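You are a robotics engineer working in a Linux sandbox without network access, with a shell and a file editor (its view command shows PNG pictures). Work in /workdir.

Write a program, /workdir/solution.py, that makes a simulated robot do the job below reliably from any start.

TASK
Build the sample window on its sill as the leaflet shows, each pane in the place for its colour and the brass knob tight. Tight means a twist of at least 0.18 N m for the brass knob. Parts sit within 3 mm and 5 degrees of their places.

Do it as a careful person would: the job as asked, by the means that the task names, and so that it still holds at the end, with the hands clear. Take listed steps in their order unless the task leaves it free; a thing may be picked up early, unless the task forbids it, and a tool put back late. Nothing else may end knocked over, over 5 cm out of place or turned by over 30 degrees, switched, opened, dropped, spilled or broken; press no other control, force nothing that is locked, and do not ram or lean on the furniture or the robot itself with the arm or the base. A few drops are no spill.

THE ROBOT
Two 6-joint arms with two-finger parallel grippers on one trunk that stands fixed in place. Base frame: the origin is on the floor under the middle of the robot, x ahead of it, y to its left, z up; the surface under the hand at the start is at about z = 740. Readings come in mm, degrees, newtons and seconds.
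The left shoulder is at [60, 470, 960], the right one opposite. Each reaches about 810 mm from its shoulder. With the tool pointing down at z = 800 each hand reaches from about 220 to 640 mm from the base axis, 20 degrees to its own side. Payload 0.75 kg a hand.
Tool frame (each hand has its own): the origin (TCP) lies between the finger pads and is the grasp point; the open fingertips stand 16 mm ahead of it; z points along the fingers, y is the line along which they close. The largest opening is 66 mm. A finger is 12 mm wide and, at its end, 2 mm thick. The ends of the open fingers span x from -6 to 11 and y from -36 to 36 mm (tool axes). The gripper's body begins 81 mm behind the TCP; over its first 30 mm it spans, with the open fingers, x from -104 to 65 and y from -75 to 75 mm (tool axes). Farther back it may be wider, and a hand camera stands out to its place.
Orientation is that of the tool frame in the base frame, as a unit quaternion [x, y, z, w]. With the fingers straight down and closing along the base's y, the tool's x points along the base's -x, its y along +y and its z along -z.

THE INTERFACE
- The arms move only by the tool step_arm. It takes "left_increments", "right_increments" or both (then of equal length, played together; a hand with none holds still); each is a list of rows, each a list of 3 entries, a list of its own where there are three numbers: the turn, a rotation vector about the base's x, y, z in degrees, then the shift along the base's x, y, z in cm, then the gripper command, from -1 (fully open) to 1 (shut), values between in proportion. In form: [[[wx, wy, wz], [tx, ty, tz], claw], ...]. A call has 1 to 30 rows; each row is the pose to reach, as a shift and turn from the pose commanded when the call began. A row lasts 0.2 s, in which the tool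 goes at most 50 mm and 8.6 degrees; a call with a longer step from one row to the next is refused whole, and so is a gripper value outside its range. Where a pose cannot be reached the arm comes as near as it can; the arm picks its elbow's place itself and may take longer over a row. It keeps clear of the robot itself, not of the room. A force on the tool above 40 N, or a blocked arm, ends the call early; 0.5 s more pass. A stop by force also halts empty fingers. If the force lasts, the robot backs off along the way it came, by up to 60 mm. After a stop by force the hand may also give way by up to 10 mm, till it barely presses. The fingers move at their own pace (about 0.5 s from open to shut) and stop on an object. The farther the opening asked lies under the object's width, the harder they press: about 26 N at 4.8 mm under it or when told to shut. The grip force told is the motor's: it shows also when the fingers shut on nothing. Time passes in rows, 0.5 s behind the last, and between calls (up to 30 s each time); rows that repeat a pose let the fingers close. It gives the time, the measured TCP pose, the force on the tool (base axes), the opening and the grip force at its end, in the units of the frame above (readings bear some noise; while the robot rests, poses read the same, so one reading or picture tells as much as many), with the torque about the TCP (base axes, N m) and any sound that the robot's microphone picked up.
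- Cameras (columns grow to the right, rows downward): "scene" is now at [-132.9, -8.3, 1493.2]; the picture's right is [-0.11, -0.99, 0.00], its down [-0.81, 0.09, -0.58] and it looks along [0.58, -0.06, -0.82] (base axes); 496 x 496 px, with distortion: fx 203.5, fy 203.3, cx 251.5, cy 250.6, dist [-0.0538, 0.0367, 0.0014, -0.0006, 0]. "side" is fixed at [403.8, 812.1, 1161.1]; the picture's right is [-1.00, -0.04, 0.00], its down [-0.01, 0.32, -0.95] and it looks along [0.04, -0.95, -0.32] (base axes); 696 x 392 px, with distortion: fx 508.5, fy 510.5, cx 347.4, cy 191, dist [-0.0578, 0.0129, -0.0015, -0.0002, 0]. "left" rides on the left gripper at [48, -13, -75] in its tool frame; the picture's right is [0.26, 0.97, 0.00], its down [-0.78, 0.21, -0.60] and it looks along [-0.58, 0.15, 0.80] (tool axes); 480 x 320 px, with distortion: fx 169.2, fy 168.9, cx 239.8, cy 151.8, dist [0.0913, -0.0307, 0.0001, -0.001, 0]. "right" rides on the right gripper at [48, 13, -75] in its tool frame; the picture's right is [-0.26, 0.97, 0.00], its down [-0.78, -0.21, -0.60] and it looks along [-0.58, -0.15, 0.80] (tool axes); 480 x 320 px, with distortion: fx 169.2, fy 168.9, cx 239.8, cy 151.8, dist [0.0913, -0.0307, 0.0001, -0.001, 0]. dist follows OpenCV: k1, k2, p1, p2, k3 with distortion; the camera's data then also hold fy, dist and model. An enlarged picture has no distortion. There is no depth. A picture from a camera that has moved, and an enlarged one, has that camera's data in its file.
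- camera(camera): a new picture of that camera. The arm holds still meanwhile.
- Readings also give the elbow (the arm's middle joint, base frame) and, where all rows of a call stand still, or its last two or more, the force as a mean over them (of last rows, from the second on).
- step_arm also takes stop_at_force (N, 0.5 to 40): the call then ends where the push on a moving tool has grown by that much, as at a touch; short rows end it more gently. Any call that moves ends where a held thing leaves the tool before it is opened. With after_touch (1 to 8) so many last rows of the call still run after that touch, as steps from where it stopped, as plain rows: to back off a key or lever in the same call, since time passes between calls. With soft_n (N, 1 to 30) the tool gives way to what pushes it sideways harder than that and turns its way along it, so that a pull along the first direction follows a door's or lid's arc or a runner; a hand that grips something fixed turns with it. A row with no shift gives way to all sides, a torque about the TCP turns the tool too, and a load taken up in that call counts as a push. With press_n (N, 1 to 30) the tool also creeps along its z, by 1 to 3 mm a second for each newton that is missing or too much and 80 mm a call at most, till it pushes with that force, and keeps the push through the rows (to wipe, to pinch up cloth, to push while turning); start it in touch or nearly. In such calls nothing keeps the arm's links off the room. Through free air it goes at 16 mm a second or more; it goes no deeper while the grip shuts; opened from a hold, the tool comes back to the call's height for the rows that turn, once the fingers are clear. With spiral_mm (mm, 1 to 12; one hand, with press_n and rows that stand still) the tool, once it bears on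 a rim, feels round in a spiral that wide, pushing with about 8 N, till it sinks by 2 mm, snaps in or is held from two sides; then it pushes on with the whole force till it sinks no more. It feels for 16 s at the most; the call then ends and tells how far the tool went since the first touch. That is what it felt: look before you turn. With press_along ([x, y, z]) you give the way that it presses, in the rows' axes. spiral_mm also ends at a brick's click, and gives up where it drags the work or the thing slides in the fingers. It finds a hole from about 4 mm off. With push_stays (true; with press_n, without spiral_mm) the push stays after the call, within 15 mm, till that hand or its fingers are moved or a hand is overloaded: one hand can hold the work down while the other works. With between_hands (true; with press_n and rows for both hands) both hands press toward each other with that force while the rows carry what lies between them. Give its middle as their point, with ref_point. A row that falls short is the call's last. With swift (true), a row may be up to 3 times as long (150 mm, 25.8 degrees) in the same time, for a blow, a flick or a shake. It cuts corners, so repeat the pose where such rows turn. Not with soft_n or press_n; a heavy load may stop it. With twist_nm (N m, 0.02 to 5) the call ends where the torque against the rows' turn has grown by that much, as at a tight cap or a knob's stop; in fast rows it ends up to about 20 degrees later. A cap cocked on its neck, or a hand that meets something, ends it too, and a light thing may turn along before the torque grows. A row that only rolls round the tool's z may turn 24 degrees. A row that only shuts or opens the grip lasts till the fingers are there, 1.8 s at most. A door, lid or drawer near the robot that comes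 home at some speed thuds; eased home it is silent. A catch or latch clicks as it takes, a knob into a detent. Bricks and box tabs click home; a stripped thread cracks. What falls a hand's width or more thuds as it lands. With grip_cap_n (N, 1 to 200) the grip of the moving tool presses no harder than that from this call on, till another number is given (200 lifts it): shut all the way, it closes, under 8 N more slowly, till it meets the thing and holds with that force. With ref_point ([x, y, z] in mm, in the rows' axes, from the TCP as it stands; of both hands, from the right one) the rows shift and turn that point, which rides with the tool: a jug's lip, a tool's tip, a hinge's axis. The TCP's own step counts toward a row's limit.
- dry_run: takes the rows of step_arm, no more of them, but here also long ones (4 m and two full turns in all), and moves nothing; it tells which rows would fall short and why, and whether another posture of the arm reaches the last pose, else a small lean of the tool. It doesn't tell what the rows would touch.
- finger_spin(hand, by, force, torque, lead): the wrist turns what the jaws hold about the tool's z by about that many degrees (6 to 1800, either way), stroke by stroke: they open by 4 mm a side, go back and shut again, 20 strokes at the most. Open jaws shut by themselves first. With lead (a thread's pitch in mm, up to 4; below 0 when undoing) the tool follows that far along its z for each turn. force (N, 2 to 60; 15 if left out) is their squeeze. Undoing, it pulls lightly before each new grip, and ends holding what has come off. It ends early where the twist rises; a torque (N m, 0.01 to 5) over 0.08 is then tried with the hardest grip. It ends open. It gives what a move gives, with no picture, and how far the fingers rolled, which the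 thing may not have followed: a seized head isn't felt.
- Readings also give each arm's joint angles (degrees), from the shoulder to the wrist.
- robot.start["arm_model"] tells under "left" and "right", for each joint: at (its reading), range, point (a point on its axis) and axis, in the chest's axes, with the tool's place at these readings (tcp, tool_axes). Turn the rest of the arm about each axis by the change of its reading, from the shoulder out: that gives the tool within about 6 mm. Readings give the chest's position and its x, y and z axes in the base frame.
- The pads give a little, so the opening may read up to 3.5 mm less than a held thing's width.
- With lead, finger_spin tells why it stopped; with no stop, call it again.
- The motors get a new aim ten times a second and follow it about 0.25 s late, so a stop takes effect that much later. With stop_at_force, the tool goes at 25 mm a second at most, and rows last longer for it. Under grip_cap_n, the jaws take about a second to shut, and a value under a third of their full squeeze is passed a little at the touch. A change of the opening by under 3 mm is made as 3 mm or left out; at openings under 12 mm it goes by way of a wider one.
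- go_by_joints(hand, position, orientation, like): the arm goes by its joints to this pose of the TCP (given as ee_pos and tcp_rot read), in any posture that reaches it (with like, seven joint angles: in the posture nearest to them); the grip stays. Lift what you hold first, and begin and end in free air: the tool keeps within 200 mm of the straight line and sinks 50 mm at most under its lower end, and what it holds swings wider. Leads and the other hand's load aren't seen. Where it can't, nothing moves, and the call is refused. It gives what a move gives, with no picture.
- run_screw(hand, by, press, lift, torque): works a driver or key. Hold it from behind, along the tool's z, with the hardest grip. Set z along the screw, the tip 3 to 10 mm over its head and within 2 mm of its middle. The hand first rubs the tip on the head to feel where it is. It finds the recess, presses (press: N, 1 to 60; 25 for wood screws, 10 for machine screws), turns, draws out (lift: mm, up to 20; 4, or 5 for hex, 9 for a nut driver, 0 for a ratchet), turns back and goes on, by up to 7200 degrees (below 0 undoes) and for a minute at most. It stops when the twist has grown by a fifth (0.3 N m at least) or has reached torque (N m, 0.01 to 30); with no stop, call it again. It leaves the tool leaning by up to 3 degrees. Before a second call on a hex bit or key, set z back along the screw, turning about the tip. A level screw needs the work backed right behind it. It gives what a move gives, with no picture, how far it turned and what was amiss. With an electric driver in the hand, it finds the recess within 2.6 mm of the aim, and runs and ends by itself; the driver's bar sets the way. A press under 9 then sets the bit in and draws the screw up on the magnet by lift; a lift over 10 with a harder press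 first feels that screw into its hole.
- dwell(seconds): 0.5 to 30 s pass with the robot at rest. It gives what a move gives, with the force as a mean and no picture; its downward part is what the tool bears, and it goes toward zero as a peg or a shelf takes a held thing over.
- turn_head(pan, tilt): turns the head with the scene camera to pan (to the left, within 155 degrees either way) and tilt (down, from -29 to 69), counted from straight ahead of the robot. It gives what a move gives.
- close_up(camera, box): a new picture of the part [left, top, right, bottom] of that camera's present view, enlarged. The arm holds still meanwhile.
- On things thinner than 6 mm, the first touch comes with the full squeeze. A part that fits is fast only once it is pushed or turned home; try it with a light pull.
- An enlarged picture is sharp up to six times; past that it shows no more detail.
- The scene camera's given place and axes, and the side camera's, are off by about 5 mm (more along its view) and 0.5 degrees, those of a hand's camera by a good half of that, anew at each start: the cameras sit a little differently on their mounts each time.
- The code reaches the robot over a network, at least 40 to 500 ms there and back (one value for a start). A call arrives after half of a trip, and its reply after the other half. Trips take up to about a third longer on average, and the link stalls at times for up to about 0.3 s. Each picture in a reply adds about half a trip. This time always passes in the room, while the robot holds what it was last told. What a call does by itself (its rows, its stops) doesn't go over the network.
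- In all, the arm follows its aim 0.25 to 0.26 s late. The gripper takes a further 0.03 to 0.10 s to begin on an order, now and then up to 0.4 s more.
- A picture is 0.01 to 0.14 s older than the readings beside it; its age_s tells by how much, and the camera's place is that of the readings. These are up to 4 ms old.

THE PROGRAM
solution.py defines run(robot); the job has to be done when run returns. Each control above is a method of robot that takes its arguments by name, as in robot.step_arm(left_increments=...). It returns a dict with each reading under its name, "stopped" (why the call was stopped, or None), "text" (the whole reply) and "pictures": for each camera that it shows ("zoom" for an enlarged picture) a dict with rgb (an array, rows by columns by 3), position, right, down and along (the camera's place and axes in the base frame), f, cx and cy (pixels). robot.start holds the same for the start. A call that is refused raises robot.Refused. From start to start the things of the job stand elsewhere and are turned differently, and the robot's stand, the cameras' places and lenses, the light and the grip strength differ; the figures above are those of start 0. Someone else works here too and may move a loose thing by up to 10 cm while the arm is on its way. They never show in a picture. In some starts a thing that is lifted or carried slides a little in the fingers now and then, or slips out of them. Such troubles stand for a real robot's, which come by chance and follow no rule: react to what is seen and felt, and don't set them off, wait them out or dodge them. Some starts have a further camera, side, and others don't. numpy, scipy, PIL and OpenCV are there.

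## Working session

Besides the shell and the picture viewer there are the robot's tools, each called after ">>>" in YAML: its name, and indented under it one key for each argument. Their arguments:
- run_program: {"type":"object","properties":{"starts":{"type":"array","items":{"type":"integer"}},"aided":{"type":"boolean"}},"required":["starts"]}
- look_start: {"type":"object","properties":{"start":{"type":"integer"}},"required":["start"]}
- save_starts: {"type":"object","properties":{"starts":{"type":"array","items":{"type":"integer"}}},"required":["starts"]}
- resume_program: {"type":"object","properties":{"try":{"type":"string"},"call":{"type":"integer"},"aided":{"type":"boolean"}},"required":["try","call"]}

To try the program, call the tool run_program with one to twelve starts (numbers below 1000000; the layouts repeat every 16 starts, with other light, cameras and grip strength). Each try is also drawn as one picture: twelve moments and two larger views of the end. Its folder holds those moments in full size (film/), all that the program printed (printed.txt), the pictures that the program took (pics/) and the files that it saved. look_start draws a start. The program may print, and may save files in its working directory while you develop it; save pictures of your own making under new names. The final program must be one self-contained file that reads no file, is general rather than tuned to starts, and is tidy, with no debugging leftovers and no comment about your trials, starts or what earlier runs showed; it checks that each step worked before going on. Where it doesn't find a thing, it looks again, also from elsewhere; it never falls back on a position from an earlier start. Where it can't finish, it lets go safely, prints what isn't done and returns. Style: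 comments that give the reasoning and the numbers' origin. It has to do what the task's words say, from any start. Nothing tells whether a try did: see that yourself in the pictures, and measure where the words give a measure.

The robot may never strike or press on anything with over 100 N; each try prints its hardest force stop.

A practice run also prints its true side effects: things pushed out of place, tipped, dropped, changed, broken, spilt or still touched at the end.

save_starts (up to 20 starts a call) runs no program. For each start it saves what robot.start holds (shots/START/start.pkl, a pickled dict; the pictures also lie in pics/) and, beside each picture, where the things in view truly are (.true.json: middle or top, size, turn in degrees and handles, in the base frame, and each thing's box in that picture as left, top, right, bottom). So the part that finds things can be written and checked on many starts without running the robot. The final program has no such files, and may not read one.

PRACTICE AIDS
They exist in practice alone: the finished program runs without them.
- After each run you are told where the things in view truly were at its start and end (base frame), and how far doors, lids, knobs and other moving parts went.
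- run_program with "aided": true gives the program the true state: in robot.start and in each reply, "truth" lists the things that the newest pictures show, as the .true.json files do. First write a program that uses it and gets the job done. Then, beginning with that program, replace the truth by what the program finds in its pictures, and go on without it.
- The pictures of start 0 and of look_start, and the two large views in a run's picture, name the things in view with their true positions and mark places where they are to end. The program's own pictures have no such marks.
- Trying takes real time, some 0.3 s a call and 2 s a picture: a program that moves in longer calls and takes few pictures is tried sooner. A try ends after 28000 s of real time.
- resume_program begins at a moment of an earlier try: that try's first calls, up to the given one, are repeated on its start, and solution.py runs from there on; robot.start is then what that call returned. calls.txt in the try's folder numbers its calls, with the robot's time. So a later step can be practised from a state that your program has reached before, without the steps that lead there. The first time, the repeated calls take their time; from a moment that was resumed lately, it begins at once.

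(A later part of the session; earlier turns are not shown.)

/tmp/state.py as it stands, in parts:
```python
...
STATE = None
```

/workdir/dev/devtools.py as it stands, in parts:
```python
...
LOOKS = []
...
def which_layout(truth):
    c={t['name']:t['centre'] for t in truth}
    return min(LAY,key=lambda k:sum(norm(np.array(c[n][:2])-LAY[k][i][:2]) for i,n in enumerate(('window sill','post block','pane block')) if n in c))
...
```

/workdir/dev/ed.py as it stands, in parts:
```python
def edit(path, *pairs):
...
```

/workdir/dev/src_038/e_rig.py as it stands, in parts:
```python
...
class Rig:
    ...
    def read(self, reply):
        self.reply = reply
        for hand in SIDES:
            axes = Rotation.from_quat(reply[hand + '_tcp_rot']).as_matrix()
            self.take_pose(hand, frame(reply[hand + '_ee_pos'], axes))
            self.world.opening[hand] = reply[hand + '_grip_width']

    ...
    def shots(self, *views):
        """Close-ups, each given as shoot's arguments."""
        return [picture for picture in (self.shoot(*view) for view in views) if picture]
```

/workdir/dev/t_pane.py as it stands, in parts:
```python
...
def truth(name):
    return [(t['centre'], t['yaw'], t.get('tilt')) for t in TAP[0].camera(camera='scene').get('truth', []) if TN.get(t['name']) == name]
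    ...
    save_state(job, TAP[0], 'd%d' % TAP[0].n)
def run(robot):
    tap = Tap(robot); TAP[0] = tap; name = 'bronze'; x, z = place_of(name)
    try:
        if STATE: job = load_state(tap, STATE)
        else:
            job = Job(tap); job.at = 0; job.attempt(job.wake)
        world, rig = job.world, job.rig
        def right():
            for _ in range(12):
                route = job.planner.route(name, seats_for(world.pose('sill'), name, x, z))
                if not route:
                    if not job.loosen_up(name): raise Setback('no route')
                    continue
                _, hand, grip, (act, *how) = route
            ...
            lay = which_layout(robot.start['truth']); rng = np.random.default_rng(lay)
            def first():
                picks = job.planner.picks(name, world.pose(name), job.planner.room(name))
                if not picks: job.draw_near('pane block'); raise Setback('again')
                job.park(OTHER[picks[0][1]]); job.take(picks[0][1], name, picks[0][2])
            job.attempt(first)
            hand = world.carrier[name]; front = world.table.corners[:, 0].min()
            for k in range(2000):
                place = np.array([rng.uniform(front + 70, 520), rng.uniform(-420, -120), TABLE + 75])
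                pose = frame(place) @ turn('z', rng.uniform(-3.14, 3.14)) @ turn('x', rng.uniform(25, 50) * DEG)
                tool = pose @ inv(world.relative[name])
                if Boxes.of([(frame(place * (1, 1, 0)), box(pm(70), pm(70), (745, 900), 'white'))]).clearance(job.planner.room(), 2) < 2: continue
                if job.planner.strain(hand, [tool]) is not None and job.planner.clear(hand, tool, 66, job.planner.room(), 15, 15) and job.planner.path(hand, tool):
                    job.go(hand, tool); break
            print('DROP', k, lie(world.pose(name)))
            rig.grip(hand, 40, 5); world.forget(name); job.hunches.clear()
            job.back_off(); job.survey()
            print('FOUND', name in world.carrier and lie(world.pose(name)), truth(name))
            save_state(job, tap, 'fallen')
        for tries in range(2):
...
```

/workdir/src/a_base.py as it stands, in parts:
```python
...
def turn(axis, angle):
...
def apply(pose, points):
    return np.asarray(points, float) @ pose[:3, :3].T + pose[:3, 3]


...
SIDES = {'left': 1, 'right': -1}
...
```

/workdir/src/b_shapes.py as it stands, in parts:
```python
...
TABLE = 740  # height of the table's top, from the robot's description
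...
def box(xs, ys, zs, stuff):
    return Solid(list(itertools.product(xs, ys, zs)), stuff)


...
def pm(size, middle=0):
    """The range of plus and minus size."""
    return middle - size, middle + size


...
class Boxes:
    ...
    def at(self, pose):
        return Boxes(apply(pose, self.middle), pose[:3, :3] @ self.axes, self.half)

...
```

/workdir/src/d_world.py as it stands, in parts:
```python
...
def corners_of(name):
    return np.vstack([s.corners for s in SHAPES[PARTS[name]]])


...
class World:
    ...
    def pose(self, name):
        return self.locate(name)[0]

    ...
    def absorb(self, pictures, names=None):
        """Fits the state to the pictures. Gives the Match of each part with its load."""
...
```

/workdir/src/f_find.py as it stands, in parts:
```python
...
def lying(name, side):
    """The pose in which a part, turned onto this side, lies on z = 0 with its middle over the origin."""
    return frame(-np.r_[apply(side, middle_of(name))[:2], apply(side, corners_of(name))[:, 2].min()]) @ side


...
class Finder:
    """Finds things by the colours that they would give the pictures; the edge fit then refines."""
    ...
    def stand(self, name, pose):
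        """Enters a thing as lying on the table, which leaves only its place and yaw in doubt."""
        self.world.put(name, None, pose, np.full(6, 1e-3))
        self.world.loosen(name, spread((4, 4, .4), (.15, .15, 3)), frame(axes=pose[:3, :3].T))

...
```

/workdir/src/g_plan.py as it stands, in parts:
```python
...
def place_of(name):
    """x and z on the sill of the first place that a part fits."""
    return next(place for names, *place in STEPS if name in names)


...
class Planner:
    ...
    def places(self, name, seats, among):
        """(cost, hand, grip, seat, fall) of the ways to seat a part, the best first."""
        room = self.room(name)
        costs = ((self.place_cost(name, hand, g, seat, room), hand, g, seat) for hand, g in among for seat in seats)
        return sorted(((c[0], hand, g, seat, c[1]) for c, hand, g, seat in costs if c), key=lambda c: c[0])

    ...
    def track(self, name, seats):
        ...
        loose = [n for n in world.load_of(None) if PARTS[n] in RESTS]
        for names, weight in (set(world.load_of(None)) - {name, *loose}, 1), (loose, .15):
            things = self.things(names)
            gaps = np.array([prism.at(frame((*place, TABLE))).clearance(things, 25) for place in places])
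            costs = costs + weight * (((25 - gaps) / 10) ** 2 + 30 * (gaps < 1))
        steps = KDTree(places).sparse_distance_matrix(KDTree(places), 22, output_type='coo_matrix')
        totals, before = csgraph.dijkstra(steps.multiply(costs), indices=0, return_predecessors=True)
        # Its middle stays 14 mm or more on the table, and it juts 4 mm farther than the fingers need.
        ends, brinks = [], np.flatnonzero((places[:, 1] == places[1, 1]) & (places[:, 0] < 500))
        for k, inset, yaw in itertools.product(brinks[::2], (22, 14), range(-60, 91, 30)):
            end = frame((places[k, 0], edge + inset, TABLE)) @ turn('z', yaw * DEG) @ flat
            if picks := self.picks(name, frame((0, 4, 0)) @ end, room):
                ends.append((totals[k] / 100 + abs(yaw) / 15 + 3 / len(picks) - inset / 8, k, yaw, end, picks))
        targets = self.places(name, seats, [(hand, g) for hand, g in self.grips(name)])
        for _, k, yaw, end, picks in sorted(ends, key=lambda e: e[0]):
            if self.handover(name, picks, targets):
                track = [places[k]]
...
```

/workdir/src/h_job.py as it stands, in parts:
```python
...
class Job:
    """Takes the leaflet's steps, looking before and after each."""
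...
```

```bash
cd /workdir; sed -n 25,186p src/c_edges.py; sed -n 159,209p src/d_world.py
```

```text
    depth, piece, normal = np.full((2, count), np.inf), np.full((2, count), -1), np.zeros((2, count, 3))
    for k, (_, pose, solid) in enumerate(scene):
        centre = apply(pose, solid.middle) - eye
        near = np.flatnonzero(centre @ centre - (ways @ centre) ** 2 < solid.half @ solid.half)
        if not len(near):
            continue
        faces = solid.planes[:, :3] @ pose[:3, :3].T
        slant = ways[near] @ faces.T
        slant[np.abs(slant) < 1e-12] = 1e-12
        along = -(solid.planes[:, 3] + faces @ (eye - pose[:3, 3])) / slant
        entries = np.where(slant < 0, along, -np.inf)
        entry, layer = entries.max(1), int(solid.stuff in OPACITY)
        hit = (entry < np.where(slant > 0, along, np.inf).min(1)) & (entry > 0) & (entry < depth[layer, near])
        i = near[hit]
        depth[layer, i], piece[layer, i], normal[layer, i] = entry[hit], k, faces[entries.argmax(1)[hit]]
    glass = depth[1] < depth[0]
    colours = np.array([COLOURS[s.stuff] for _, _, s in scene] + [COLOURS['unknown']], float)
    cover = (np.array([OPACITY.get(s.stuff, 1) for _, _, s in scene] + [0])[piece[1]] * glass)[:, None]
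    colour = colours[piece[0]] * (.74 + .26 * normal[0, :, 2:]) * (1 - cover) + .85 * cover * colours[piece[1]]
    first = glass.astype(int), np.arange(count)
    return depth[first], piece[first], normal[first], colour, piece[0]


def edge_points(picture, camera, scene, names, spacing=7):
    """Points on the named things' edges, spacing pixels apart: place, direction, piece, edge."""
    size, found = np.array(picture['rgb'].shape[1::-1]), [np.zeros((0, 8))]
    for k, (name, pose, solid) in enumerate(scene):
        if name not in names:
            continue
        corners = apply(pose, solid.corners)
        depth, pixels = apply(inv(camera), corners)[:, 2], project(picture, camera, corners)
        if depth.max() < 10 or depth.min() > 10 and ((pixels.max(0) < 0) | (pixels.min(0) > size)).any():
            continue
        for e, (a, b) in enumerate(solid.edges):
            length = norm(pixels[a] - pixels[b])
            if length < 2.5:
                continue
            n = int(np.clip(length / spacing, 1, 300))
            t = (np.arange(n) + .5) / n
            if min(depth[a], depth[b]) > 10:
                t = t * depth[a] / (t * depth[a] + (1 - t) * depth[b])
            line = corners[b] - corners[a]
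            found.append(np.c_[corners[a] + t[:, None] * line, np.tile([*unit(line), k, e], (n, 1))])
    found = np.vstack(found)
    pixels = project(picture, camera, found[:, :3])
    ahead = apply(inv(camera), found[:, :3])[:, 2] > 15
    return found[ahead & (pixels > 5).all(1) & (pixels < size - 6).all(1)]


def visible_edges(picture, camera, scene, names):
    """Those edge points that should show, with their pixel, normal and expected colour step."""
    found = edge_points(picture, camera, scene, names)
    points, own, eye = found[:, :3], found[:, 6].astype(int), camera[:3, 3]
    pixels = project(picture, camera, points)
    along = project(picture, camera, points + .1 * found[:, 3:6]) - pixels
    across = along[:, ::-1] * [1, -1] / (norm(along, 1)[:, None] + 1e-12)
    # Four rays across each point tell what lies on both sides, and whether that is wide enough.
    probes = np.vstack([pixels + k * across for k in (-2.5, -.3, .3, 2.5)])
    depth, piece, normal, colour, behind = (a.reshape(4, len(points), *a.shape[1:])
                                            for a in cast(scene, eye, rays(picture, camera, probes)))
    distance = norm(points - eye, 1)
    close = .5 + 6 * distance / picture['f']
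    labels = {}
    surface = np.array([labels.setdefault((n, s.stuff), len(labels)) for n, _, s in scene] + [-1])[piece]
    stuffs = np.array([s.stuff for _, _, s in scene] + ['unknown'])
    facing = (normal[:-1] * normal[1:]).sum(2)
    same = surface[1] == surface[2]
    jump = np.abs(np.minimum(depth[1], 1e5) - np.minimum(depth[2], 1e5)) > 2 * close
    shows = (((piece[1:3] == own) & (np.abs(depth[1:3] - distance) < close)).any(0)
             & (depth[1:3].min(0) > distance - close) & (surface[0] == surface[1]) & (surface[2] == surface[3])
             & (~same | ((facing[1] < .75) | jump) & (facing[0] > .9) & (facing[2] > .9) & (stuffs[own] != 'finger'))
             & ~(stuffs[piece] == 'robot').any(0))
    edges = dict(point=points, pixel=pixels, across=across, piece=own, line=own * 1000 + found[:, 7],
                 step=np.log(colour[3] / colour[0]),
                 vague=np.outer((stuffs[behind] == 'unknown').any(0), (.6, .4, .3))
                 + np.outer((stuffs[piece] == 'brass').any(0), (.8, .06, .02)))
    return {k: v[shows] for k, v in edges.items()}


# Log colour as brightness, red against blue, and green against both.
OPPONENTS = np.array([[1, 1, 1], [1.5, 0, -1.5], [-1, 2, -1]]).T / 3


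def edge_matches(picture, edges, doubt, keep=5):
    """The likeliest picture edges across each point (doubt: pixels): offsets and weights."""
    reach = int(np.clip(3 * doubt.max() + 2, 5, 70))
    steps = np.arange(-reach - 3, reach + 4.)
    line = edges['pixel'][:, None] + steps[:, None] * edges['across'][:, None]
    along, image, profile = edges['across'][:, None, ::-1] * [1, -1], picture['rgb'].astype(np.float32), 0
    for k in range(-2, 3):
        at = (line + k * along).astype(np.float32)
        profile += cv2.remap(image, at[..., 0], at[..., 1], cv2.INTER_LINEAR, borderMode=cv2.BORDER_REPLICATE) / 5
    slope = norm(profile[:, 3:-1] - profile[:, 1:-3], 2)
    before, here, after = slope[:, :-2], slope[:, 1:-1], slope[:, 2:]
    offset = steps[3:-3] + .5 * (before - after) / np.minimum(before - 2 * here + after, -1e-6)
    log = np.log(profile + 6)
    step = (log[:, 5:-1] + log[:, 6:] - log[:, 1:-5] - log[:, :-6]) / 2 @ OPPONENTS
    expected = (edges['step'] @ OPPONENTS)[:, None]
    # Shading changes brightness much more than hue, glints on brass yet more; an unknown background leaves both open.
    width = [.25, .06, .04] + [.25, .35, .35] * np.abs(expected) + edges['vague'][:, None]
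    contrast = norm(step * [1, 2, 2], 2)
    weight = ((here > before) & (here >= after)) * np.exp(-.5 * (((step - expected) / width) ** 2).sum(2))
    weight *= contrast ** 2 / (contrast ** 2 + .08 ** 2) * here ** 2 / (here ** 2 + 8 ** 2)
    best = np.argsort(-weight * np.exp(-.5 * (steps[3:-3] / (2 * doubt[:, None] + 3)) ** 2), 1)[:, :keep]
    return np.take_along_axis(offset, best, 1), np.take_along_axis(weight, best, 1)


def edge_slopes(picture, camera, edges):
    """How far each point moves across its edge (pixels) per small motion about the base origin."""
    seen, across = apply(inv(camera), edges['point']), edges['across']
    push = np.c_[across, -(across * seen[:, :2]).sum(1) / seen[:, 2]] * picture['f'] / seen[:, 2:] @ camera[:3, :3].T
    return np.c_[push, np.cross(edges['point'], push)]


class EdgeFit:
    """Robust fit of a state with unit prior to edge points that each have several matches."""
    STRAY = .03  # weight of the guess that none of a point's matches is its edge

    def __init__(self, slopes, offsets, weights, share, noise, prior):
        self.slopes, self.offsets, self.weights = slopes, offsets, weights
        self.share, self.noise, self.prior = share, noise, prior

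    def likeness(self, moved, width, rows=slice(None)):
        return self.weights[rows] * np.exp(-.5 * ((moved[..., None] - self.offsets[rows]) / width[:, None]) ** 2)

    def merit(self, moved, width, rows=slice(None)):
        """Log likelihood of the points lying that far (pixels) across their edges."""
        return (self.share[rows] * np.log1p(self.likeness(moved, width, rows).sum(-1) / self.STRAY)).sum(-1)

    def value(self, state):
        return self.merit(self.slopes @ state, 1.5 * self.noise) - .5 * norm(state - self.prior) ** 2

    def settle(self, state, blurs):
        """Reweighted least squares from coarse to fine: state, information, matched share."""
        for blur in blurs:
            width = np.hypot(self.noise, blur)
            trust = self.likeness(self.slopes @ state, width)
            trust /= trust.sum(1, keepdims=True) + self.STRAY
            gain = self.share / width ** 2
            information = np.eye(len(state)) + (self.slopes.T * gain * trust.sum(1)) @ self.slopes
            state = np.linalg.solve(information, self.prior + self.slopes.T @ (gain * (trust * self.offsets).sum(1)))
        return state, information, trust.sum(1)

    def solve(self, groups, rng):
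        """Settles from where it stands, then from random starts within each group of directions."""
        best = self.settle(np.zeros(len(self.prior)), (2, 1.4, 1, .5, 0, 0))
        for ways in groups:
            slopes = self.slopes @ ways
            doubt = norm(slopes, 1)
            rows = rng.permutation(np.flatnonzero(doubt > 1.5))[:250]
            if len(rows) < 5:
                continue
            start, tries = best[0], rng.normal(size=(1200, ways.shape[1])) * rng.uniform(.3, 1.5, (1200, 1))
            merits = self.merit(self.slopes[rows] @ start + tries @ slopes[rows].T,
                                np.hypot(self.noise, .25 * doubt)[rows], rows) - .5 * (tries ** 2).sum(1)
            for k in np.argsort(-merits)[:5]:
                found = self.settle(start + ways @ tries[k], [b * doubt for b in (.25, .18, .12, .07, .04, .02, 0, 0)])
                if self.value(found[0]) > self.value(best[0]):
                    best = found
        return best


    def measure(self, picture, names, root):
        """One picture's edge points as rows of the fit; root spans the present doubt."""
        camera, camera_slopes = self.camera(picture['camera'], picture['joints'])
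        scene = self.scene(picture)
        edges = visible_edges(picture, camera, scene, names)
        if not len(edges['point']):
            return None
        owners, push = np.array([name for name, _, _ in scene])[edges['piece']], edge_slopes(picture, camera, edges)
        slopes = -push @ camera_slopes
        for name in set(owners):
            slopes[owners == name] += push[owners == name] @ self.locate(name, picture['joints'])[1]
        # Points of one line share its error; the shapes themselves are good to some 0.15 mm.
        _, line, count = np.unique(edges['line'], return_inverse=True, return_counts=True)
        noise = np.hypot(.6, np.where(owners == picture['camera'], .6, .15) * norm(push[:, :3], 1))
        return (slopes, *edge_matches(picture, edges, norm(slopes @ root, 1)), count[line] ** -.5, noise, owners)

    def absorb(self, pictures, names=None):
        """Fits the state to the pictures. Gives the Match of each part with its load."""
        names = set(self.carrier) - OBSTACLES | set(SIDES) if names is None else set(names)
        root, seen = np.linalg.cholesky(self.cov), collections.defaultdict(Match)
        unroot, total, doubt = np.linalg.inv(root), np.zeros(len(root)), root
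        groups = [np.linalg.qr((self.camera(c)[1] @ root).T)[0] for c in sorted({p['camera'] for p in pictures})]
        keys = [(hand, 'mount') for hand in SIDES if hand in names] + [name for name in self.carrier if name in names]
        groups += [np.linalg.qr(unroot[:, self.slot[key]])[0] for key in keys]
        # Edges are matched anew after each step, until it moves hardly any by over 1.5 pixels.
        for attempt in range(6):
            rows = [r for r in (self.measure(p, names, doubt) for p in pictures) if r]
            if not rows:
                return seen
            slopes, offsets, weights, share, noise, owners = (np.concatenate(c) for c in zip(*rows))
            fit = EdgeFit(slopes @ root, offsets, weights, share, noise, -total)
            step, information, matched = fit.solve(groups if attempt == 0 else [], self.rng)
            total += step
            change = root @ step
            for key in self.errors:
                self.errors[key] = self.errors[key] + change[self.slot[key]]
            for name in self.relative:
                self.relative[name] = self.relative[name] @ nudge(change[self.slot[name]])
            doubt = root @ np.linalg.cholesky(np.linalg.inv(information))
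            if np.percentile(np.abs(fit.slopes @ step), 98) < 1.5:
                break
        self.cov = doubt @ doubt.T
        for name in names:
            its = np.isin(owners, [name, *self.load_of(name)])
            if its.any():
                weight = share[its] ** 1.5
                score = weight @ (matched[its] - SEEN - .05) / np.sqrt(weight.sum())
                seen[name] = Match(its.sum(), matched[its].mean(), score)
        return seen
```

```bash
cd /workdir; cat > /tmp/e.py <<'E'
exec(open('/workdir/dev/ed.py').read())
edit('c_edges.py',("""    colour = colours[piece[0]] * (.74""","""    # Flat on the table, only one of a pane's two faces tints it.
    flat = (piece[0] == 0) & (normal[1, :, 2] > .99) & (depth[0] < depth[1] + 15)
    cover[flat] = 1 - np.sqrt(1 - cover[flat])
    colour = colours[piece[0]] * (.74"""))
edit('g_plan.py',("np.flatnonzero((places[:, 1] == places[1, 1]) & (places[:, 0] < 500))","np.flatnonzero((places[:, 1] == places[1, 1]) & (places[:, 0] < 500) & (totals < np.inf))"))
edit('/workdir/dev/t_pane.py',("name = 'bronze'; x, z = place_of(name)","name = WHICH[0] = STATE and pickle.loads(__import__('zlib').decompress(__import__('base64').b64decode(STATE)))['job']['which'] or PANE[which_layout(robot.start['truth'])]; x, z = place_of(name)"),
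("job = Job(tap); job.at = 0;","job = Job(tap); job.at = 0; job.which = name;"),
("rng.uniform(front + 70, 520), rng.uniform(-420, -120), TABLE + 75]","rng.uniform(front + 60, 560), rng.uniform(-450, -20), TABLE + 75]"),
("box(pm(70), pm(70), (745, 900), 'white')","box(pm(70 - k / 60), pm(70 - k / 60), (745, 900), 'white')"),
("def run(robot):",'''PANE = {0: 'green', 12: 'frosted', 6: 'blue', 9: 'green', 4: 'blue', 15: 'frosted', 2: 'green', 3: 'frosted', 10: 'blue', 11: 'bronze'}
WHICH = [None]
_recover = Job.recover
def recover(self, name, pictures):
    t = truth(name)
    if not USE_TRUTH or not t or not (t[0][2] or 0) > 85: return _recover(self, name, pictures)
    self.finder.stand(name, at(*t[0][0][:2], TABLE, t[0][1]) @ lying(name, turn('x', np.pi / 2))); self.world.fallen.add(name)
    pictures = pictures + self.rig.shots(*[(c, apply(self.world.pose(name), corners_of(name)), 20) for c in ('scene', *SIDES)])
    print('RECOVER look', len(LOOKS), t); self.world.absorb(pictures)
Job.recover = recover
_stayed = Finder.stayed
def stayed(self, name, pictures):
    if USE_TRUTH and name == WHICH[0] and name in self.world.fallen:
        self.world.absorb(pictures); return True
    return _stayed(self, name, pictures)
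Finder.stayed = stayed
USE_TRUTH = True
def run(robot):'''))
E
python3 /tmp/e.py; sed -n 145,158p src/d_world.py; dev/mk.sh dev/t_pane.py 99
```

```text
    def scene(self, picture):
        """All that a picture may show, as (name, pose, solid)."""
        scene = [('table', np.eye(4), self.table), ('deck', np.eye(4), DECK)]
        scene += self.pieces(self.carrier, picture['joints'])
        for hand in SIDES:
            frames = self.bent_chain(hand, picture['joints'][hand])[0]
            own = hand == picture['camera']
            scene += [(hand if own and s.stuff == 'finger' else 'robot', pose, s)
                      for pose, s in fingers(frames[6], picture['opening'][hand], FINGER_SOLIDS)]
            if not own:
                scene += [('robot', frames[6], s) for s in HAND_BODY + [LENS_BOX[hand]]]
                scene += [('robot', frames[k], s) for k, s in ARM_LINKS.items()]
        return scene

2808 solution.py
```

>>> run_program:
  starts: [128,132,134,137,140,143]
  aided: true

```text
start 128: the program ran to its end; ended at 450 s after 191 calls; force stops 0; side effects: win solar is still touched; picture: runs/040_start128/film.png
truly, at the start (base frame, mm): window stile middle [646.0, 276.0, 837.0], turned -80.0 degrees; window mullion middle [577.0, 264.0, 845.0], turned -80.0 degrees; window stile middle [508.0, 252.0, 837.0], turned 100.0 degrees; frosted pane middle [563.0, -293.0, 781.0], turned -88.0 degrees; bronze pane middle [463.0, -296.0, 781.0], turned -88.0 degrees; tinted pane middle [613.0, -291.0, 781.0], turned -88.0 degrees; solar pane middle [513.0, -294.0, 781.0], turned -88.0 degrees; glazing bar middle [359.0, 83.0, 748.0], turned -92.0 degrees; glazing bar middle [336.0, -92.0, 748.0], turned -134.0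 degrees; head rail middle [427.0, -16.0, 749.0], turned -96.0 degrees; brass knob middle [412.0, 176.0, 752.0], turned 57.0 degrees; window sill middle [525.0, -10.0, 755.0], turned -90.0 degrees; pane block middle [538.0, -293.0, 750.0], turned -88.0 degrees
truly, at the end (base frame, mm): window stile middle [646.0, 276.0, 837.0], turned -80.0 degrees; window mullion middle [577.0, 264.0, 845.0], turned -80.0 degrees; window stile middle [508.0, 252.0, 837.0], turned 100.0 degrees; frosted pane middle [563.0, -293.0, 781.0], turned -88.0 degrees; bronze pane middle [463.0, -296.0, 781.0], turned -88.0 degrees; tinted pane middle [613.0, -291.0, 781.0], turned -88.0 degrees; solar pane middle [308.0, 71.0, 1001.0], turned 60.0 degrees; glazing bar middle [359.0, 83.0, 748.0], turned -92.0 degrees; glazing bar middle [336.0, -92.0, 748.0], turned -134.0 degrees; head rail middle [427.0, -16.0, 749.0], turned -96.0 degrees; brass knob middle [412.0, 176.0, 752.0], turned 57.0 degrees; window sill middle [525.0, -10.0, 755.0], turned -90.0 degrees; post block middle [577.0, 264.0, 754.0], turned -80.0 degrees; pane block middle [538.0, -293.0, 750.0], turned -88.0 degrees

start 132: the program ran to its end; ended at 419 s after 165 calls; force stops 0; side effects: win tinted is still touched; picture: runs/040_start132/film.png
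truly, at the start (base frame, mm): window stile middle [496.0, 308.0, 837.0], turned -82.0 degrees; window mullion middle [427.0, 298.0, 845.0], turned -82.0 degrees; window stile middle [358.0, 289.0, 837.0], turned 98.0 degrees; frosted pane middle [441.0, -285.0, 781.0], turned -89.0 degrees; bronze pane middle [341.0, -287.0, 781.0], turned -89.0 degrees; tinted pane middle [491.0, -285.0, 781.0], turned -89.0 degrees; solar pane middle [391.0, -286.0, 781.0], turned -89.0 degrees; glazing bar middle [315.0, 415.0, 748.0], turned -7.0 degrees; glazing bar middle [362.0, -162.0, 748.0], turned 180.0 degrees; head rail middle [300.0, 27.0, 749.0], turned -93.0 degrees; brass knob middle [538.0, 20.0, 752.0], turned 44.0 degrees; window sill middle [425.0, 40.0, 755.0], turned -90.0 degrees; post block middle [427.0, 298.0, 754.0], turned -82.0 degrees; pane block middle [416.0, -286.0, 750.0], turned -89.0 degrees
truly, at the end (base frame, mm): window stile middle [496.0, 308.0, 837.0], turned -82.0 degrees; window mullion middle [427.0, 298.0, 845.0], turned -82.0 degrees; window stile middle [358.0, 289.0, 837.0], turned 98.0 degrees; frosted pane middle [441.0, -285.0, 781.0], turned -89.0 degrees; bronze pane middle [341.0, -287.0, 781.0], turned -89.0 degrees; tinted pane middle [304.0, -70.0, 1000.0], turned 130.0 degrees; solar pane middle [391.0, -286.0, 781.0], turned -89.0 degrees; glazing bar middle [315.0, 415.0, 748.0], turned -7.0 degrees; glazing bar middle [362.0, -162.0, 748.0], turned 180.0 degrees; head rail middle [300.0, 27.0, 749.0], turned -93.0 degrees; brass knob middle [538.0, 20.0, 752.0], turned 44.0 degrees; window sill middle [425.0, 40.0, 755.0], turned -90.0 degrees; pane block middle [416.0, -286.0, 750.0], turned -89.0 degrees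; post block middle [427.0, 298.0, 754.0], turned -82.0 degrees

start 134: the program ran to its end; ended at 394 s after 165 calls; force stops 0; side effects: win tinted is still touched; picture: runs/040_start134/film.png
truly, at the start (base frame, mm): window stile middle [462.0, 373.0, 837.0], turned -72.0 degrees; window mullion middle [395.0, 352.0, 845.0], turned -72.0 degrees; window stile middle [329.0, 331.0, 837.0], turned 108.0 degrees; frosted pane middle [399.0, -254.0, 781.0], turned -90.0 degrees; bronze pane middle [299.0, -254.0, 781.0], turned -90.0 degrees; tinted pane middle [449.0, -254.0, 781.0], turned -90.0 degrees; solar pane middle [349.0, -254.0, 781.0], turned -90.0 degrees; glazing bar middle [229.0, 68.0, 748.0], turned 78.0 degrees; glazing bar middle [322.0, -133.0, 748.0], turned 23.0 degrees; head rail middle [311.0, 98.0, 749.0], turned -94.0 degrees; brass knob middle [551.0, 77.0, 752.0], turned 95.0 degrees; pane block middle [374.0, -254.0, 750.0], turned -90.0 degrees; window sill middle [425.0, 90.0, 755.0], turned -90.0 degrees; post block middle [395.0, 352.0, 754.0], turned -72.0 degrees
truly, at the end (base frame, mm): window stile middle [462.0, 373.0, 837.0], turned -72.0 degrees; window mullion middle [395.0, 352.0, 845.0], turned -72.0 degrees; window stile middle [329.0, 331.0, 837.0], turned 108.0 degrees; frosted pane middle [399.0, -254.0, 781.0], turned -90.0 degrees; bronze pane middle [299.0, -254.0, 781.0], turned -90.0 degrees; tinted pane middle [401.0, 2.0, 1018.0], turned -172.0 degrees; solar pane middle [349.0, -254.0, 781.0], turned -90.0 degrees; glazing bar middle [229.0, 68.0, 748.0], turned 78.0 degrees; glazing bar middle [322.0, -133.0, 748.0], turned 23.0 degrees; head rail middle [311.0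, 98.0, 749.0], turned -94.0 degrees; brass knob middle [551.0, 77.0, 752.0], turned 95.0 degrees; window sill middle [425.0, 90.0, 755.0], turned -90.0 degrees; pane block middle [374.0, -254.0, 750.0], turned -90.0 degrees; post block middle [395.0, 352.0, 754.0], turned -72.0 degrees; leaflet middle [722.0, 167.0, 873.0], turned -102.0 degrees

start 137: the program ran to its end; ended at 231 s after 87 calls; force stops 0; side effects: none; picture: runs/040_start137/film.png
truly, at the start (base frame, mm): window stile middle [505.0, 191.0, 837.0], turned -103.0 degrees; window mullion middle [436.0, 206.0, 845.0], turned -103.0 degrees; window stile middle [368.0, 222.0, 837.0], turned 77.0 degrees; frosted pane middle [623.0, -443.0, 781.0], turned -67.0 degrees; bronze pane middle [531.0, -483.0, 781.0], turned -67.0 degrees; tinted pane middle [669.0, -423.0, 781.0], turned -67.0 degrees; solar pane middle [577.0, -463.0, 781.0], turned -67.0 degrees; glazing bar middle [629.0, -88.0, 748.0], turned 98.0 degrees; glazing bar middle [438.0, -549.0, 748.0], turned -83.0 degrees; head rail middle [410.0, -112.0, 749.0], turned -99.0 degrees; brass knob middle [392.0, -370.0, 752.0], turned 35.0 degrees; pane block middle [600.0, -453.0, 750.0], turned -67.0 degrees; window sill middle [525.0, -110.0, 755.0], turned -90.0 degrees; post block middle [436.0, 206.0, 754.0], turned -103.0 degrees
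truly, at the end (base frame, mm): window stile middle [505.0, 191.0, 837.0], turned -103.0 degrees; window mullion middle [436.0, 206.0, 845.0], turned -103.0 degrees; window stile middle [368.0, 222.0, 837.0], turned 77.0 degrees; frosted pane middle [623.0, -443.0, 781.0], turned -67.0 degrees; bronze pane middle [531.0, -483.0, 781.0], turned -67.0 degrees; tinted pane middle [668.0, -424.0, 781.0], turned -67.0 degrees; solar pane middle [335.0, -458.0, 742.0], turned 70.0 degrees; glazing bar middle [629.0, -88.0, 748.0], turned 98.0 degrees; glazing bar middle [438.0, -549.0, 748.0], turned -83.0 degrees; head rail middle [410.0, -112.0, 749.0], turned -99.0 degrees; brass knob middle [392.0, -370.0, 752.0], turned 35.0 degrees; post block middle [436.0, 206.0, 754.0], turned -103.0 degrees; pane block middle [600.0, -453.0, 750.0], turned -67.0 degrees

start 140: the program ran to its end; ended at 375 s after 189 calls; force stops 0; side effects: win solar is still touched; picture: runs/040_start140/film.png
truly, at the start (base frame, mm): window stile middle [726.0, 315.0, 837.0], turned -112.0 degrees; window mullion middle [661.0, 342.0, 845.0], turned -112.0 degrees; window stile middle [596.0, 368.0, 837.0], turned 68.0 degrees; frosted pane middle [612.0, -246.0, 781.0], turned -57.0 degrees; bronze pane middle [528.0, -301.0, 781.0], turned -57.0 degrees; tinted pane middle [654.0, -219.0, 781.0], turned -57.0 degrees; solar pane middle [570.0, -274.0, 781.0], turned -57.0 degrees; glazing bar middle [395.0, 82.0, 748.0], turned 143.0 degrees; glazing bar middle [397.0, -151.0, 748.0], turned 24.0 degrees; head rail middle [480.0, 85.0, 749.0], turned -92.0 degrees; brass knob middle [393.0, -22.0, 752.0], turned 153.0 degrees
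truly, at the end (base frame, mm): window stile middle [726.0, 315.0, 837.0], turned -112.0 degrees; window mullion middle [661.0, 342.0, 845.0], turned -112.0 degrees; window stile middle [596.0, 368.0, 837.0], turned 68.0 degrees; frosted pane middle [612.0, -246.0, 781.0], turned -57.0 degrees; bronze pane middle [528.0, -301.0, 781.0], turned -57.0 degrees; tinted pane middle [654.0, -219.0, 781.0], turned -57.0 degrees; solar pane middle [398.0, -2.0, 1025.0], turned 108.0 degrees; glazing bar middle [395.0, 82.0, 748.0], turned 143.0 degrees; glazing bar middle [397.0, -151.0, 748.0], turned 24.0 degrees; head rail middle [480.0, 85.0, 749.0], turned -92.0 degrees; brass knob middle [393.0, -22.0, 752.0], turned 153.0 degrees; window sill middle [575.0, 40.0, 755.0], turned -90.0 degrees

start 143: the program ran to its end; ended at 426 s after 192 calls; force stops 0; side effects: win frosted is still touched; picture: runs/040_start143/film.png
truly, at the start (base frame, mm): window stile middle [651.0, 331.0, 837.0], turned -74.0 degrees; window mullion middle [583.0, 312.0, 845.0], turned -74.0 degrees; window stile middle [516.0, 293.0, 837.0], turned 106.0 degrees; frosted pane middle [651.0, -319.0, 781.0], turned -80.0 degrees; bronze pane middle [552.0, -337.0, 781.0], turned -80.0 degrees; tinted pane middle [700.0, -310.0, 781.0], turned -80.0 degrees; solar pane middle [602.0, -328.0, 781.0], turned -80.0 degrees; glazing bar middle [387.0, 123.0, 748.0], turned -123.0 degrees; glazing bar middle [402.0, -252.0, 748.0], turned -72.0 degrees; head rail middle [464.0, -103.0, 749.0], turned 91.0 degrees; brass knob middle [392.0, -44.0, 752.0], turned 14.0 degrees; window sill middle [575.0, -10.0, 755.0], turned -90.0 degrees; post block middle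 [583.0, 312.0, 754.0], turned -74.0 degrees
truly, at the end (base frame, mm): window stile middle [651.0, 331.0, 837.0], turned -74.0 degrees; window mullion middle [583.0, 312.0, 845.0], turned -74.0 degrees; window stile middle [516.0, 293.0, 837.0], turned 106.0 degrees; frosted pane middle [306.0, -74.0, 1007.0], turned 135.0 degrees; bronze pane middle [485.0, -350.0, 781.0], turned -80.0 degrees; tinted pane middle [633.0, -322.0, 781.0], turned -80.0 degrees; solar pane middle [534.0, -339.0, 781.0], turned -80.0 degrees; glazing bar middle [387.0, 123.0, 748.0], turned -123.0 degrees; glazing bar middle [402.0, -252.0, 748.0], turned -72.0 degrees; head rail middle [464.0, -103.0, 749.0], turned 91.0 degrees; brass knob middle [392.0, -44.0, 752.0], turned 14.0 degrees; window sill middle [575.0, -10.0, 755.0], turned -90.0 degrees; pane block middle [558.0, -335.0, 750.0], turned -80.0 degrees
```

```bash
cd /workdir; for s in 128 132 134 137 140 143; do echo "=== $s"; sed -n '/^DROP/,$p' runs/040_start$s/printed.txt | grep -v -E "^  look|search|lock|groove|^$|^== d" | cut -c1-250 | head -60; done
```

```text
=== 128
DROP 5 (array([ 347.65, -397.07,  815.25]), 'yaw 61', 'flat 0.653')
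   reconsider green 
RECOVER look 47 [([364.0, -367.0, 742.0], 50.0, 90)]
FOUND (array([ 362.88, -371.85,  741.39]), 'yaw 50', 'flat 1.000') [([364.0, -367.0, 742.0], 50.0, 90)]
== fallen (call 81, 177 s)
   brink 268.0 -663.0 [ 40  40  40  40  40  40   6 -38 -40 -40 -40 -40 -40] 40.0 -38.285714285714285
drag green [[362, -371], [340, -408], [340, -453], [340, -498], [340, -543], [340, -588], [340, -629], [340, -641]] ('R w0 at(365,753) tilt 15 az 150 camup', 16, 20)
   pressed [1.36 1.09 1.16] [-2.0, -2.1, 13.1]
   dragged [5.12 2.57 1.11] [-1.1, 4.8, 12.5]
   made up [ 1.83 -3.67  1.27] [0.7, -0.2, 6.5]
RECOVER look 49 [([346.0, -586.0, 742.0], 50.0, 90)]
AFTER goal [ 340.  -588.   742.5] yaw 50 flat 1.000 seen (array([ 342.61, -591.66,  741.85]), 'yaw 50', 'flat 1.000') TRUE [([346.0, -586.0, 742.0], 50.0, 90)]
drag green [[342, -591], [340, -629], [339, -641]] ('R w0 at(343,752) tilt 0 az -42 cam', 5, 5)
   pressed [ 2.55 -0.73  0.71] [-0.3, -0.4, 14.8]
   dragged [4.74 1.52 1.28] [-3.4, 6.7, 8.5]
   made up [ 1.86 -3.54  1.52] [5.5, 0.0, 7.2]
RECOVER look 51 [([344.0, -639.0, 742.0], 51.0, 90)]
AFTER goal [ 340.  -641.   742.5] yaw 50 flat 1.000 seen (array([ 341.32, -644.62,  742.  ]), 'yaw 50', 'flat 1.000') TRUE [([344.0, -639.0, 742.0], 51.0, 90)]
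ROUTE green R w5 at(-21,28) tilt 90 az 30 cam pass
   width 3.9 33.1 off [-1.02  1.03 -0.31  0.1   0.01 -0.3 ]
   reconsider green 2.0(226 0.61) 1.9(230 0.61) 1.9(230 0.61) 1.9(229 0.61) 1.8(229 0.60)
TAKEN (array([ 342.34, -645.67,  787.87]), 'yaw 51', 'flat 1.000') [([344.0, -638.0, 788.0], 51.0, 89)]
   reconsider green 2.8(238 0.74) 2.7(228 0.76) 2.5(226 0.75) 1.0(557 0.64) 0.1(638 0.52)
   width 3.9 33.2 off [-1.03 -0.96  0.64  0.13 -0.03  0.12]
   reconsider green 2.3(235 0.65) 1.9(236 0.61) 1.2(232 0.50) 0.5(251 0.39) 0.1(233 0.35)
ROUTE green L w4 at(21,-28) tilt 78 az -78 camup pass
TAKEN (array([ 306.46,   67.23, 1002.19]), 'yaw 109', 'flat 0.209') [([305.0, 71.0, 1003.0], 109.0, 21)]
   reconsider green 1.0(202 0.45) 0.9(200 0.41) 0.2(188 0.32) 0.3(197 0.37) 0.6(202 0.38)
Setback the right arm has no free way
ROUTE green L w4 at(21,-29) tilt 30 az -54 camdn pass
TAKEN (array([ 324.52,  469.82, 1075.83]), 'yaw 121', 'flat 0.000') [([320.0, 471.0, 1073.0], 136.0, 94)]
   reconsider green 1.4(177 0.55) 0.7(170 0.34) 0.7(174 0.33) -0.3(162 0.24) -0.1(168 0.25)
Setback the right arm has no free way
=== 132
DROP 96 (array([ 423.98, -425.82,  813.71]), 'yaw 7', 'flat 0.469')
   reconsider blue 
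RECOVER look 54 [([402.0, -447.0, 742.0], 3.0, 90)]
FOUND (array([ 409.22, -447.61,  741.84]), 'yaw 3', 'flat 1.000') [([402.0, -447.0, 742.0], 3.0, 90)]
== fallen (call 79, 184 s)
   brink 165.0 -609.0 [ 40  40  40  40  40  40  24 -32 -40 -40 -40 -40 -40] 40.0 -37.75
drag blue [[409, -447], [365, -444], [320, -474], [320, -519], [320, -564], [341, -582], [349, -587], [349, -587]] ('R w0 at(411,753) tilt 15 az 150 camup', 16, 19)
   pressed [1.71 0.27 1.58] [-0.7, -0.5, 10.7]
   dragged [1.62 1.38 1.71] [0.7, 2.3, 15.4]
   made up [2.2  0.64 1.65] [-4.1, 5.5, 14.6]
RECOVER look 56 [([333.0, -581.0, 742.0], 6.0, 90)]
AFTER goal [ 341.  -582.2  742.5] yaw 15 flat 1.000 seen (array([ 340.92, -580.75,  742.72]), 'yaw 6', 'flat 1.000') TRUE [([333.0, -581.0, 742.0], 6.0, 90)]
drag blue [[340, -580], [346, -589], [349, -595]] ('R w0 at(341,753) tilt 0 az -45 cam', 6, 6)
   pressed [ 1.99 -1.24  0.89] [-1.1, 0.8, 22.2]
   dragged [ 5.25 -0.21  1.05] [0.7, 3.2, 13.9]
   made up [ 1.5  -1.73  1.31] [4.0, -0.4, 10.7]
RECOVER look 58 [([342.0, -598.0, 742.0], 19.0, 90)]
AFTER goal [ 350.  -595.   742.5] yaw 36 flat 1.000 seen (array([ 349.89, -597.65,  742.82]), 'yaw 20', 'flat 1.000') TRUE [([342.0, -598.0, 742.0], 19.0, 90)]
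ROUTE blue R w5 at(-21,28) tilt 90 az 40 cam pass
   width 3.9 33.1 off [-0.91  1.8  -0.58 -0.06  0.2  -0.08]
   reconsider blue 1.4(230 0.61) 1.3(230 0.60) 1.3(230 0.60) 1.2(236 0.60) 1.3(230 0.60)
TAKEN (array([ 350.08, -598.38,  791.16]), 'yaw 20', 'flat 1.000') [([342.0, -598.0, 791.0], 20.0, 90)]
   reconsider blue 1.7(180 0.60) 1.4(172 0.60) 0.6(149 0.50) 0.0(133 0.27) -0.6(122 0.22)
Setback the left arm has no free way
   MOVED knob 0.7556198283447 [-0.1   0.05 -0.    0.01  0.01  0.08]
ROUTE blue R w4 at(-21,29) tilt 30 az 54 camdn pass
TAKEN (array([ 339.65, -448.43, 1061.59]), 'yaw 55', 'flat 0.009') [([333.0, -451.0, 1057.0], 54.0, 39)]
   reconsider blue 1.4(168 0.56) 1.4(170 0.56) 1.6(170 0.57) 0.6(147 0.49) 0.1(126 0.24)
Setback the left arm has no free way
=== 134
DROP 23 (array([ 556.49, -337.04,  812.43]), 'yaw 164', 'flat 0.505')
   reconsider blue 
RECOVER look 56 [([546.0, -381.0, 742.0], 158.0, 90)]
FOUND (array([ 546.73, -384.4 ,  742.56]), 'yaw 158', 'flat 1.000') [([546.0, -381.0, 742.0], 158.0, 90)]
== fallen (call 80, 173 s)
   brink 165.0 -562.0 [ 40  40  40  40  40  40  40 -34 -40 -40 -40 -40 -40] 40.0 -38.244897959183675
drag blue [[546, -384], [500, -397], [455, -397], [410, -397], [365, -397], [320, -412], [290, -457], [290, -502], [290, -540], [290, -540]] ('R w0 at(547,753) tilt 0 az 160 cam', 16, 25)
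   pressed [ 2.41 -0.05  1.43] [-1.1, -0.2, 2.6]
   dragged [7.66 2.52 1.94] [-0.5, 0.3, 3.3]
   made up [1.85 0.17 1.54] [1.8, 0.8, 2.2]
RECOVER look 58 [([351.0, -407.0, 742.0], 158.0, 90)]
AFTER goal [ 320.  -412.   742.5] yaw 158 flat 1.000 seen (array([ 351.1 , -409.99,  742.34]), 'yaw 158', 'flat 1.000') TRUE [([351.0, -407.0, 742.0], 158.0, 90)]
drag blue [[351, -409], [305, -427], [290, -472], [290, -517], [320, -540], [320, -540]] ('R w0 at(353,754) tilt 15 az 150 camup', 13, 13)
   pressed [2.26 0.4  0.91] [-8.7, -1.1, 8.8]
   dragged [0.09 1.8  0.44] [-2.9, 2.7, 12.4]
   made up [1.76 0.03 0.61] [-10.0, 4.9, 13.5]
RECOVER look 60 [([322.0, -535.0, 742.0], 159.0, 90)]
AFTER goal [ 320.  -540.   742.5] yaw 158 flat 1.000 seen (array([ 321.67, -537.97,  742.66]), 'yaw 159', 'flat 1.000') TRUE [([322.0, -535.0, 742.0], 159.0, 90)]
ROUTE blue R w5 at(-42,-28) tilt 90 az 49 cam pass
   width 3.9 33.0 off [ 0.55 -0.41  0.15 -0.26 -0.09  0.18]
   reconsider blue 2.1(415 0.65) 2.0(412 0.64) 2.0(416 0.65) 2.0(416 0.65) 2.0(416 0.65)
TAKEN (array([ 322.48, -538.01,  789.06]), 'yaw 158', 'flat 1.000') [([322.0, -535.0, 789.0], 158.0, 90)]
   reconsider blue 2.4(443 0.68) 2.1(456 0.69) 2.3(458 0.69) 0.5(193 0.50) 0.4(194 0.51)
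Setback the left arm has no free way
ROUTE blue R w4 at(-45,-26) tilt 30 az 54 camdn pass
TAKEN (array([ 315.29, -478.51, 1064.91]), 'yaw 55', 'flat 0.017') [([318.0, -475.0, 1063.0], -125.0, 10)]
   reconsider blue 2.3(467 0.66) 2.3(445 0.67) 2.1(451 0.66) 0.5(194 0.50) 0.6(196 0.50)
Setback the left arm has no free way
=== 137
DROP 811 (array([ 341.51, -444.06,  815.98]), 'yaw 67', 'flat 0.535')
   reconsider green 
RECOVER look 49 [([335.0, -458.0, 742.0], 70.0, 90)]
FOUND (array([ 339.61, -457.07,  742.22]), 'yaw 70', 'flat 1.000') [([335.0, -458.0, 742.0], 70.0, 90)]
== fallen (call 78, 176 s)
   brink 165.0 -756.0 [ 40  40  40  40  40  40  32 -14 -40 -40 -40 -40 -40] 40.0 -36.08
Setback no route
RECOVER look 64 [([335.0, -458.0, 742.0], 70.0, 90)]
Setback no route
=== 140
DROP 5 (array([ 387.14, -396.75,  814.95]), 'yaw 62', 'flat 0.654')
   reconsider green 
RECOVER look 48 [([378.0, -400.0, 742.0], 75.0, 90)]
FOUND (array([ 383.02, -396.86,  741.69]), 'yaw 75', 'flat 1.000') [([378.0, -400.0, 742.0], 75.0, 90)]
== fallen (call 80, 155 s)
   brink 308.0 -603.0 [ 40  40  40  40  40  40  32 -14 -40 -40 -40 -40 -40] 40.0 -37.421052631578945
drag green [[383, -396], [395, -438], [395, -483], [395, -528], [402, -569], [410, -581]] ('R w0 at(383,752) tilt 0 az -151 cam', 14, 14)
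   pressed [2.84 0.49 0.96] [-8.3, -3.4, 7.9]
   dragged [3.26 2.43 0.02] [1.2, 2.1, 8.1]
   made up [ 2.12 -2.56  0.26] [4.3, -0.3, 2.2]
RECOVER look 50 [([406.0, -577.0, 742.0], 75.0, 90)]
AFTER goal [ 410.  -581.   742.5] yaw 75 flat 1.000 seen (array([ 411.7 , -574.84,  741.67]), 'yaw 76', 'flat 1.000') TRUE [([406.0, -577.0, 742.0], 75.0, 90)]
ROUTE green R w5 at(-42,28) tilt 90 az 36 cam pass
   width 4.0 25.1 off [-0.58  0.08 -0.25 -0.11 -0.06  0.1 ]
   reconsider green 1.6(261 0.60) 1.5(261 0.61) 1.6(261 0.62) 1.6(260 0.62) 1.6(261 0.62)
TAKEN (array([ 412.27, -574.66,  786.55]), 'yaw 76', 'flat 1.000') [([406.0, -577.0, 788.0], 75.0, 90)]
   reconsider green 2.5(265 0.70) 2.6(269 0.72) 2.1(247 0.61) 0.9(401 0.62) 0.3(775 0.53)
Setback the left hand does not get to its place
ROUTE green R w4 at(-43,31) tilt 31 az 54 camdn pass
TAKEN (array([ 318.89, -476.54, 1060.97]), 'yaw 55', 'flat 0.006') [([313.0, -477.0, 1062.0], -124.0, 100)]
   reconsider green 3.1(272 0.74) 2.9(275 0.73) 2.6(281 0.73) 0.5(748 0.58) 0.1(829 0.47)
   width 4.0 25.1 off [ 1.53 -1.11 -0.28  0.35  0.29  0.03]
   reconsider green 1.9(148 0.71) 1.9(142 0.73) 1.9(146 0.73) 0.9(148 0.46) 0.3(138 0.33)
ROUTE green L w4 at(20,31) tilt 88 az -76 camup seat
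RIGHTED (array([ 401.97,    0.96, 1024.83]), 'yaw 108', 'flat 0.200') [([398.0, -2.0, 1025.0], 108.0, 21)]
=== 143
DROP 140 (array([ 389.92, -415.71,  818.53]), 'yaw 150', 'flat 0.701')
   reconsider frosted 
RECOVER look 66 [([373.0, -432.0, 742.0], -15.0, 90)]
FOUND (array([ 373.45, -431.56,  742.11]), 'yaw 165', 'flat 1.000') [([373.0, -432.0, 742.0], -15.0, 90)]
== fallen (call 111, 244 s)
   brink 298.0 -657.0 [ 40  40  40  40  40  40  38 -40 -40 -40 -40 -40 -40] 40.0 -38.22727272727273
drag frosted [[373, -431], [370, -477], [370, -522], [370, -567], [370, -612], [369, -643]] ('R w0 at(373,753) tilt 0 az -21 cam', 15, 15)
   pressed [1.97 0.13 1.55] [-9.6, -1.7, 15.9]
   dragged [5.07 1.92 2.2 ] [5.1, 0.7, 12.4]
   made up [ 1.43 -3.77  2.34] [3.0, -0.7, 7.5]
RECOVER look 68 [([372.0, -646.0, 742.0], -15.0, 90)]
AFTER goal [ 370.  -643.   742.5] yaw 165 flat 1.000 seen (array([ 371.77, -644.38,  742.74]), 'yaw 165', 'flat 1.000') TRUE [([372.0, -646.0, 742.0], -15.0, 90)]
ROUTE frosted R w5 at(0,28) tilt 90 az 25 cam pass
   width 4.2 21.7 off [-1.15  1.08  0.42  0.05 -0.06 -0.1 ]
   reconsider frosted 2.0(275 0.63) 1.8(274 0.62) 1.8(274 0.61) 1.8(274 0.61) 1.8(274 0.61)
TAKEN (array([ 372.43, -645.96,  789.9 ]), 'yaw 165', 'flat 1.000') [([372.0, -647.0, 790.0], -14.0, 90)]
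   reconsider frosted 1.8(209 0.67) 1.1(209 0.62) 1.5(205 0.62) -0.0(176 0.39) -0.5(165 0.33)
Setback the left arm has no free way
ROUTE frosted R w4 at(3,29) tilt 31 az 53 camdn pass
TAKEN (array([ 333.87, -457.1 , 1071.75]), 'yaw 55', 'flat 0.023') [([334.0, -459.0, 1069.0], 55.0, 19)]
   reconsider frosted 1.6(207 0.66) 1.6(206 0.66) 1.0(197 0.53) 0.6(170 0.44) 0.2(171 0.40)
   width 4.0 22.2 off [-1.9  -0.11  1.28 -0.07 -0.29 -0.02]
   reconsider frosted 2.0(240 0.54) 2.0(238 0.53) 1.0(230 0.39) 0.5(192 0.34) 0.2(189 0.32)
ROUTE frosted L w4 at(21,-31) tilt 54 az -28 camup seat
RIGHTED (array([ 306.8 ,  -71.99, 1006.15]), 'yaw 135', 'flat 0.313') [([306.0, -74.0, 1007.0], 135.0, 22)]
```

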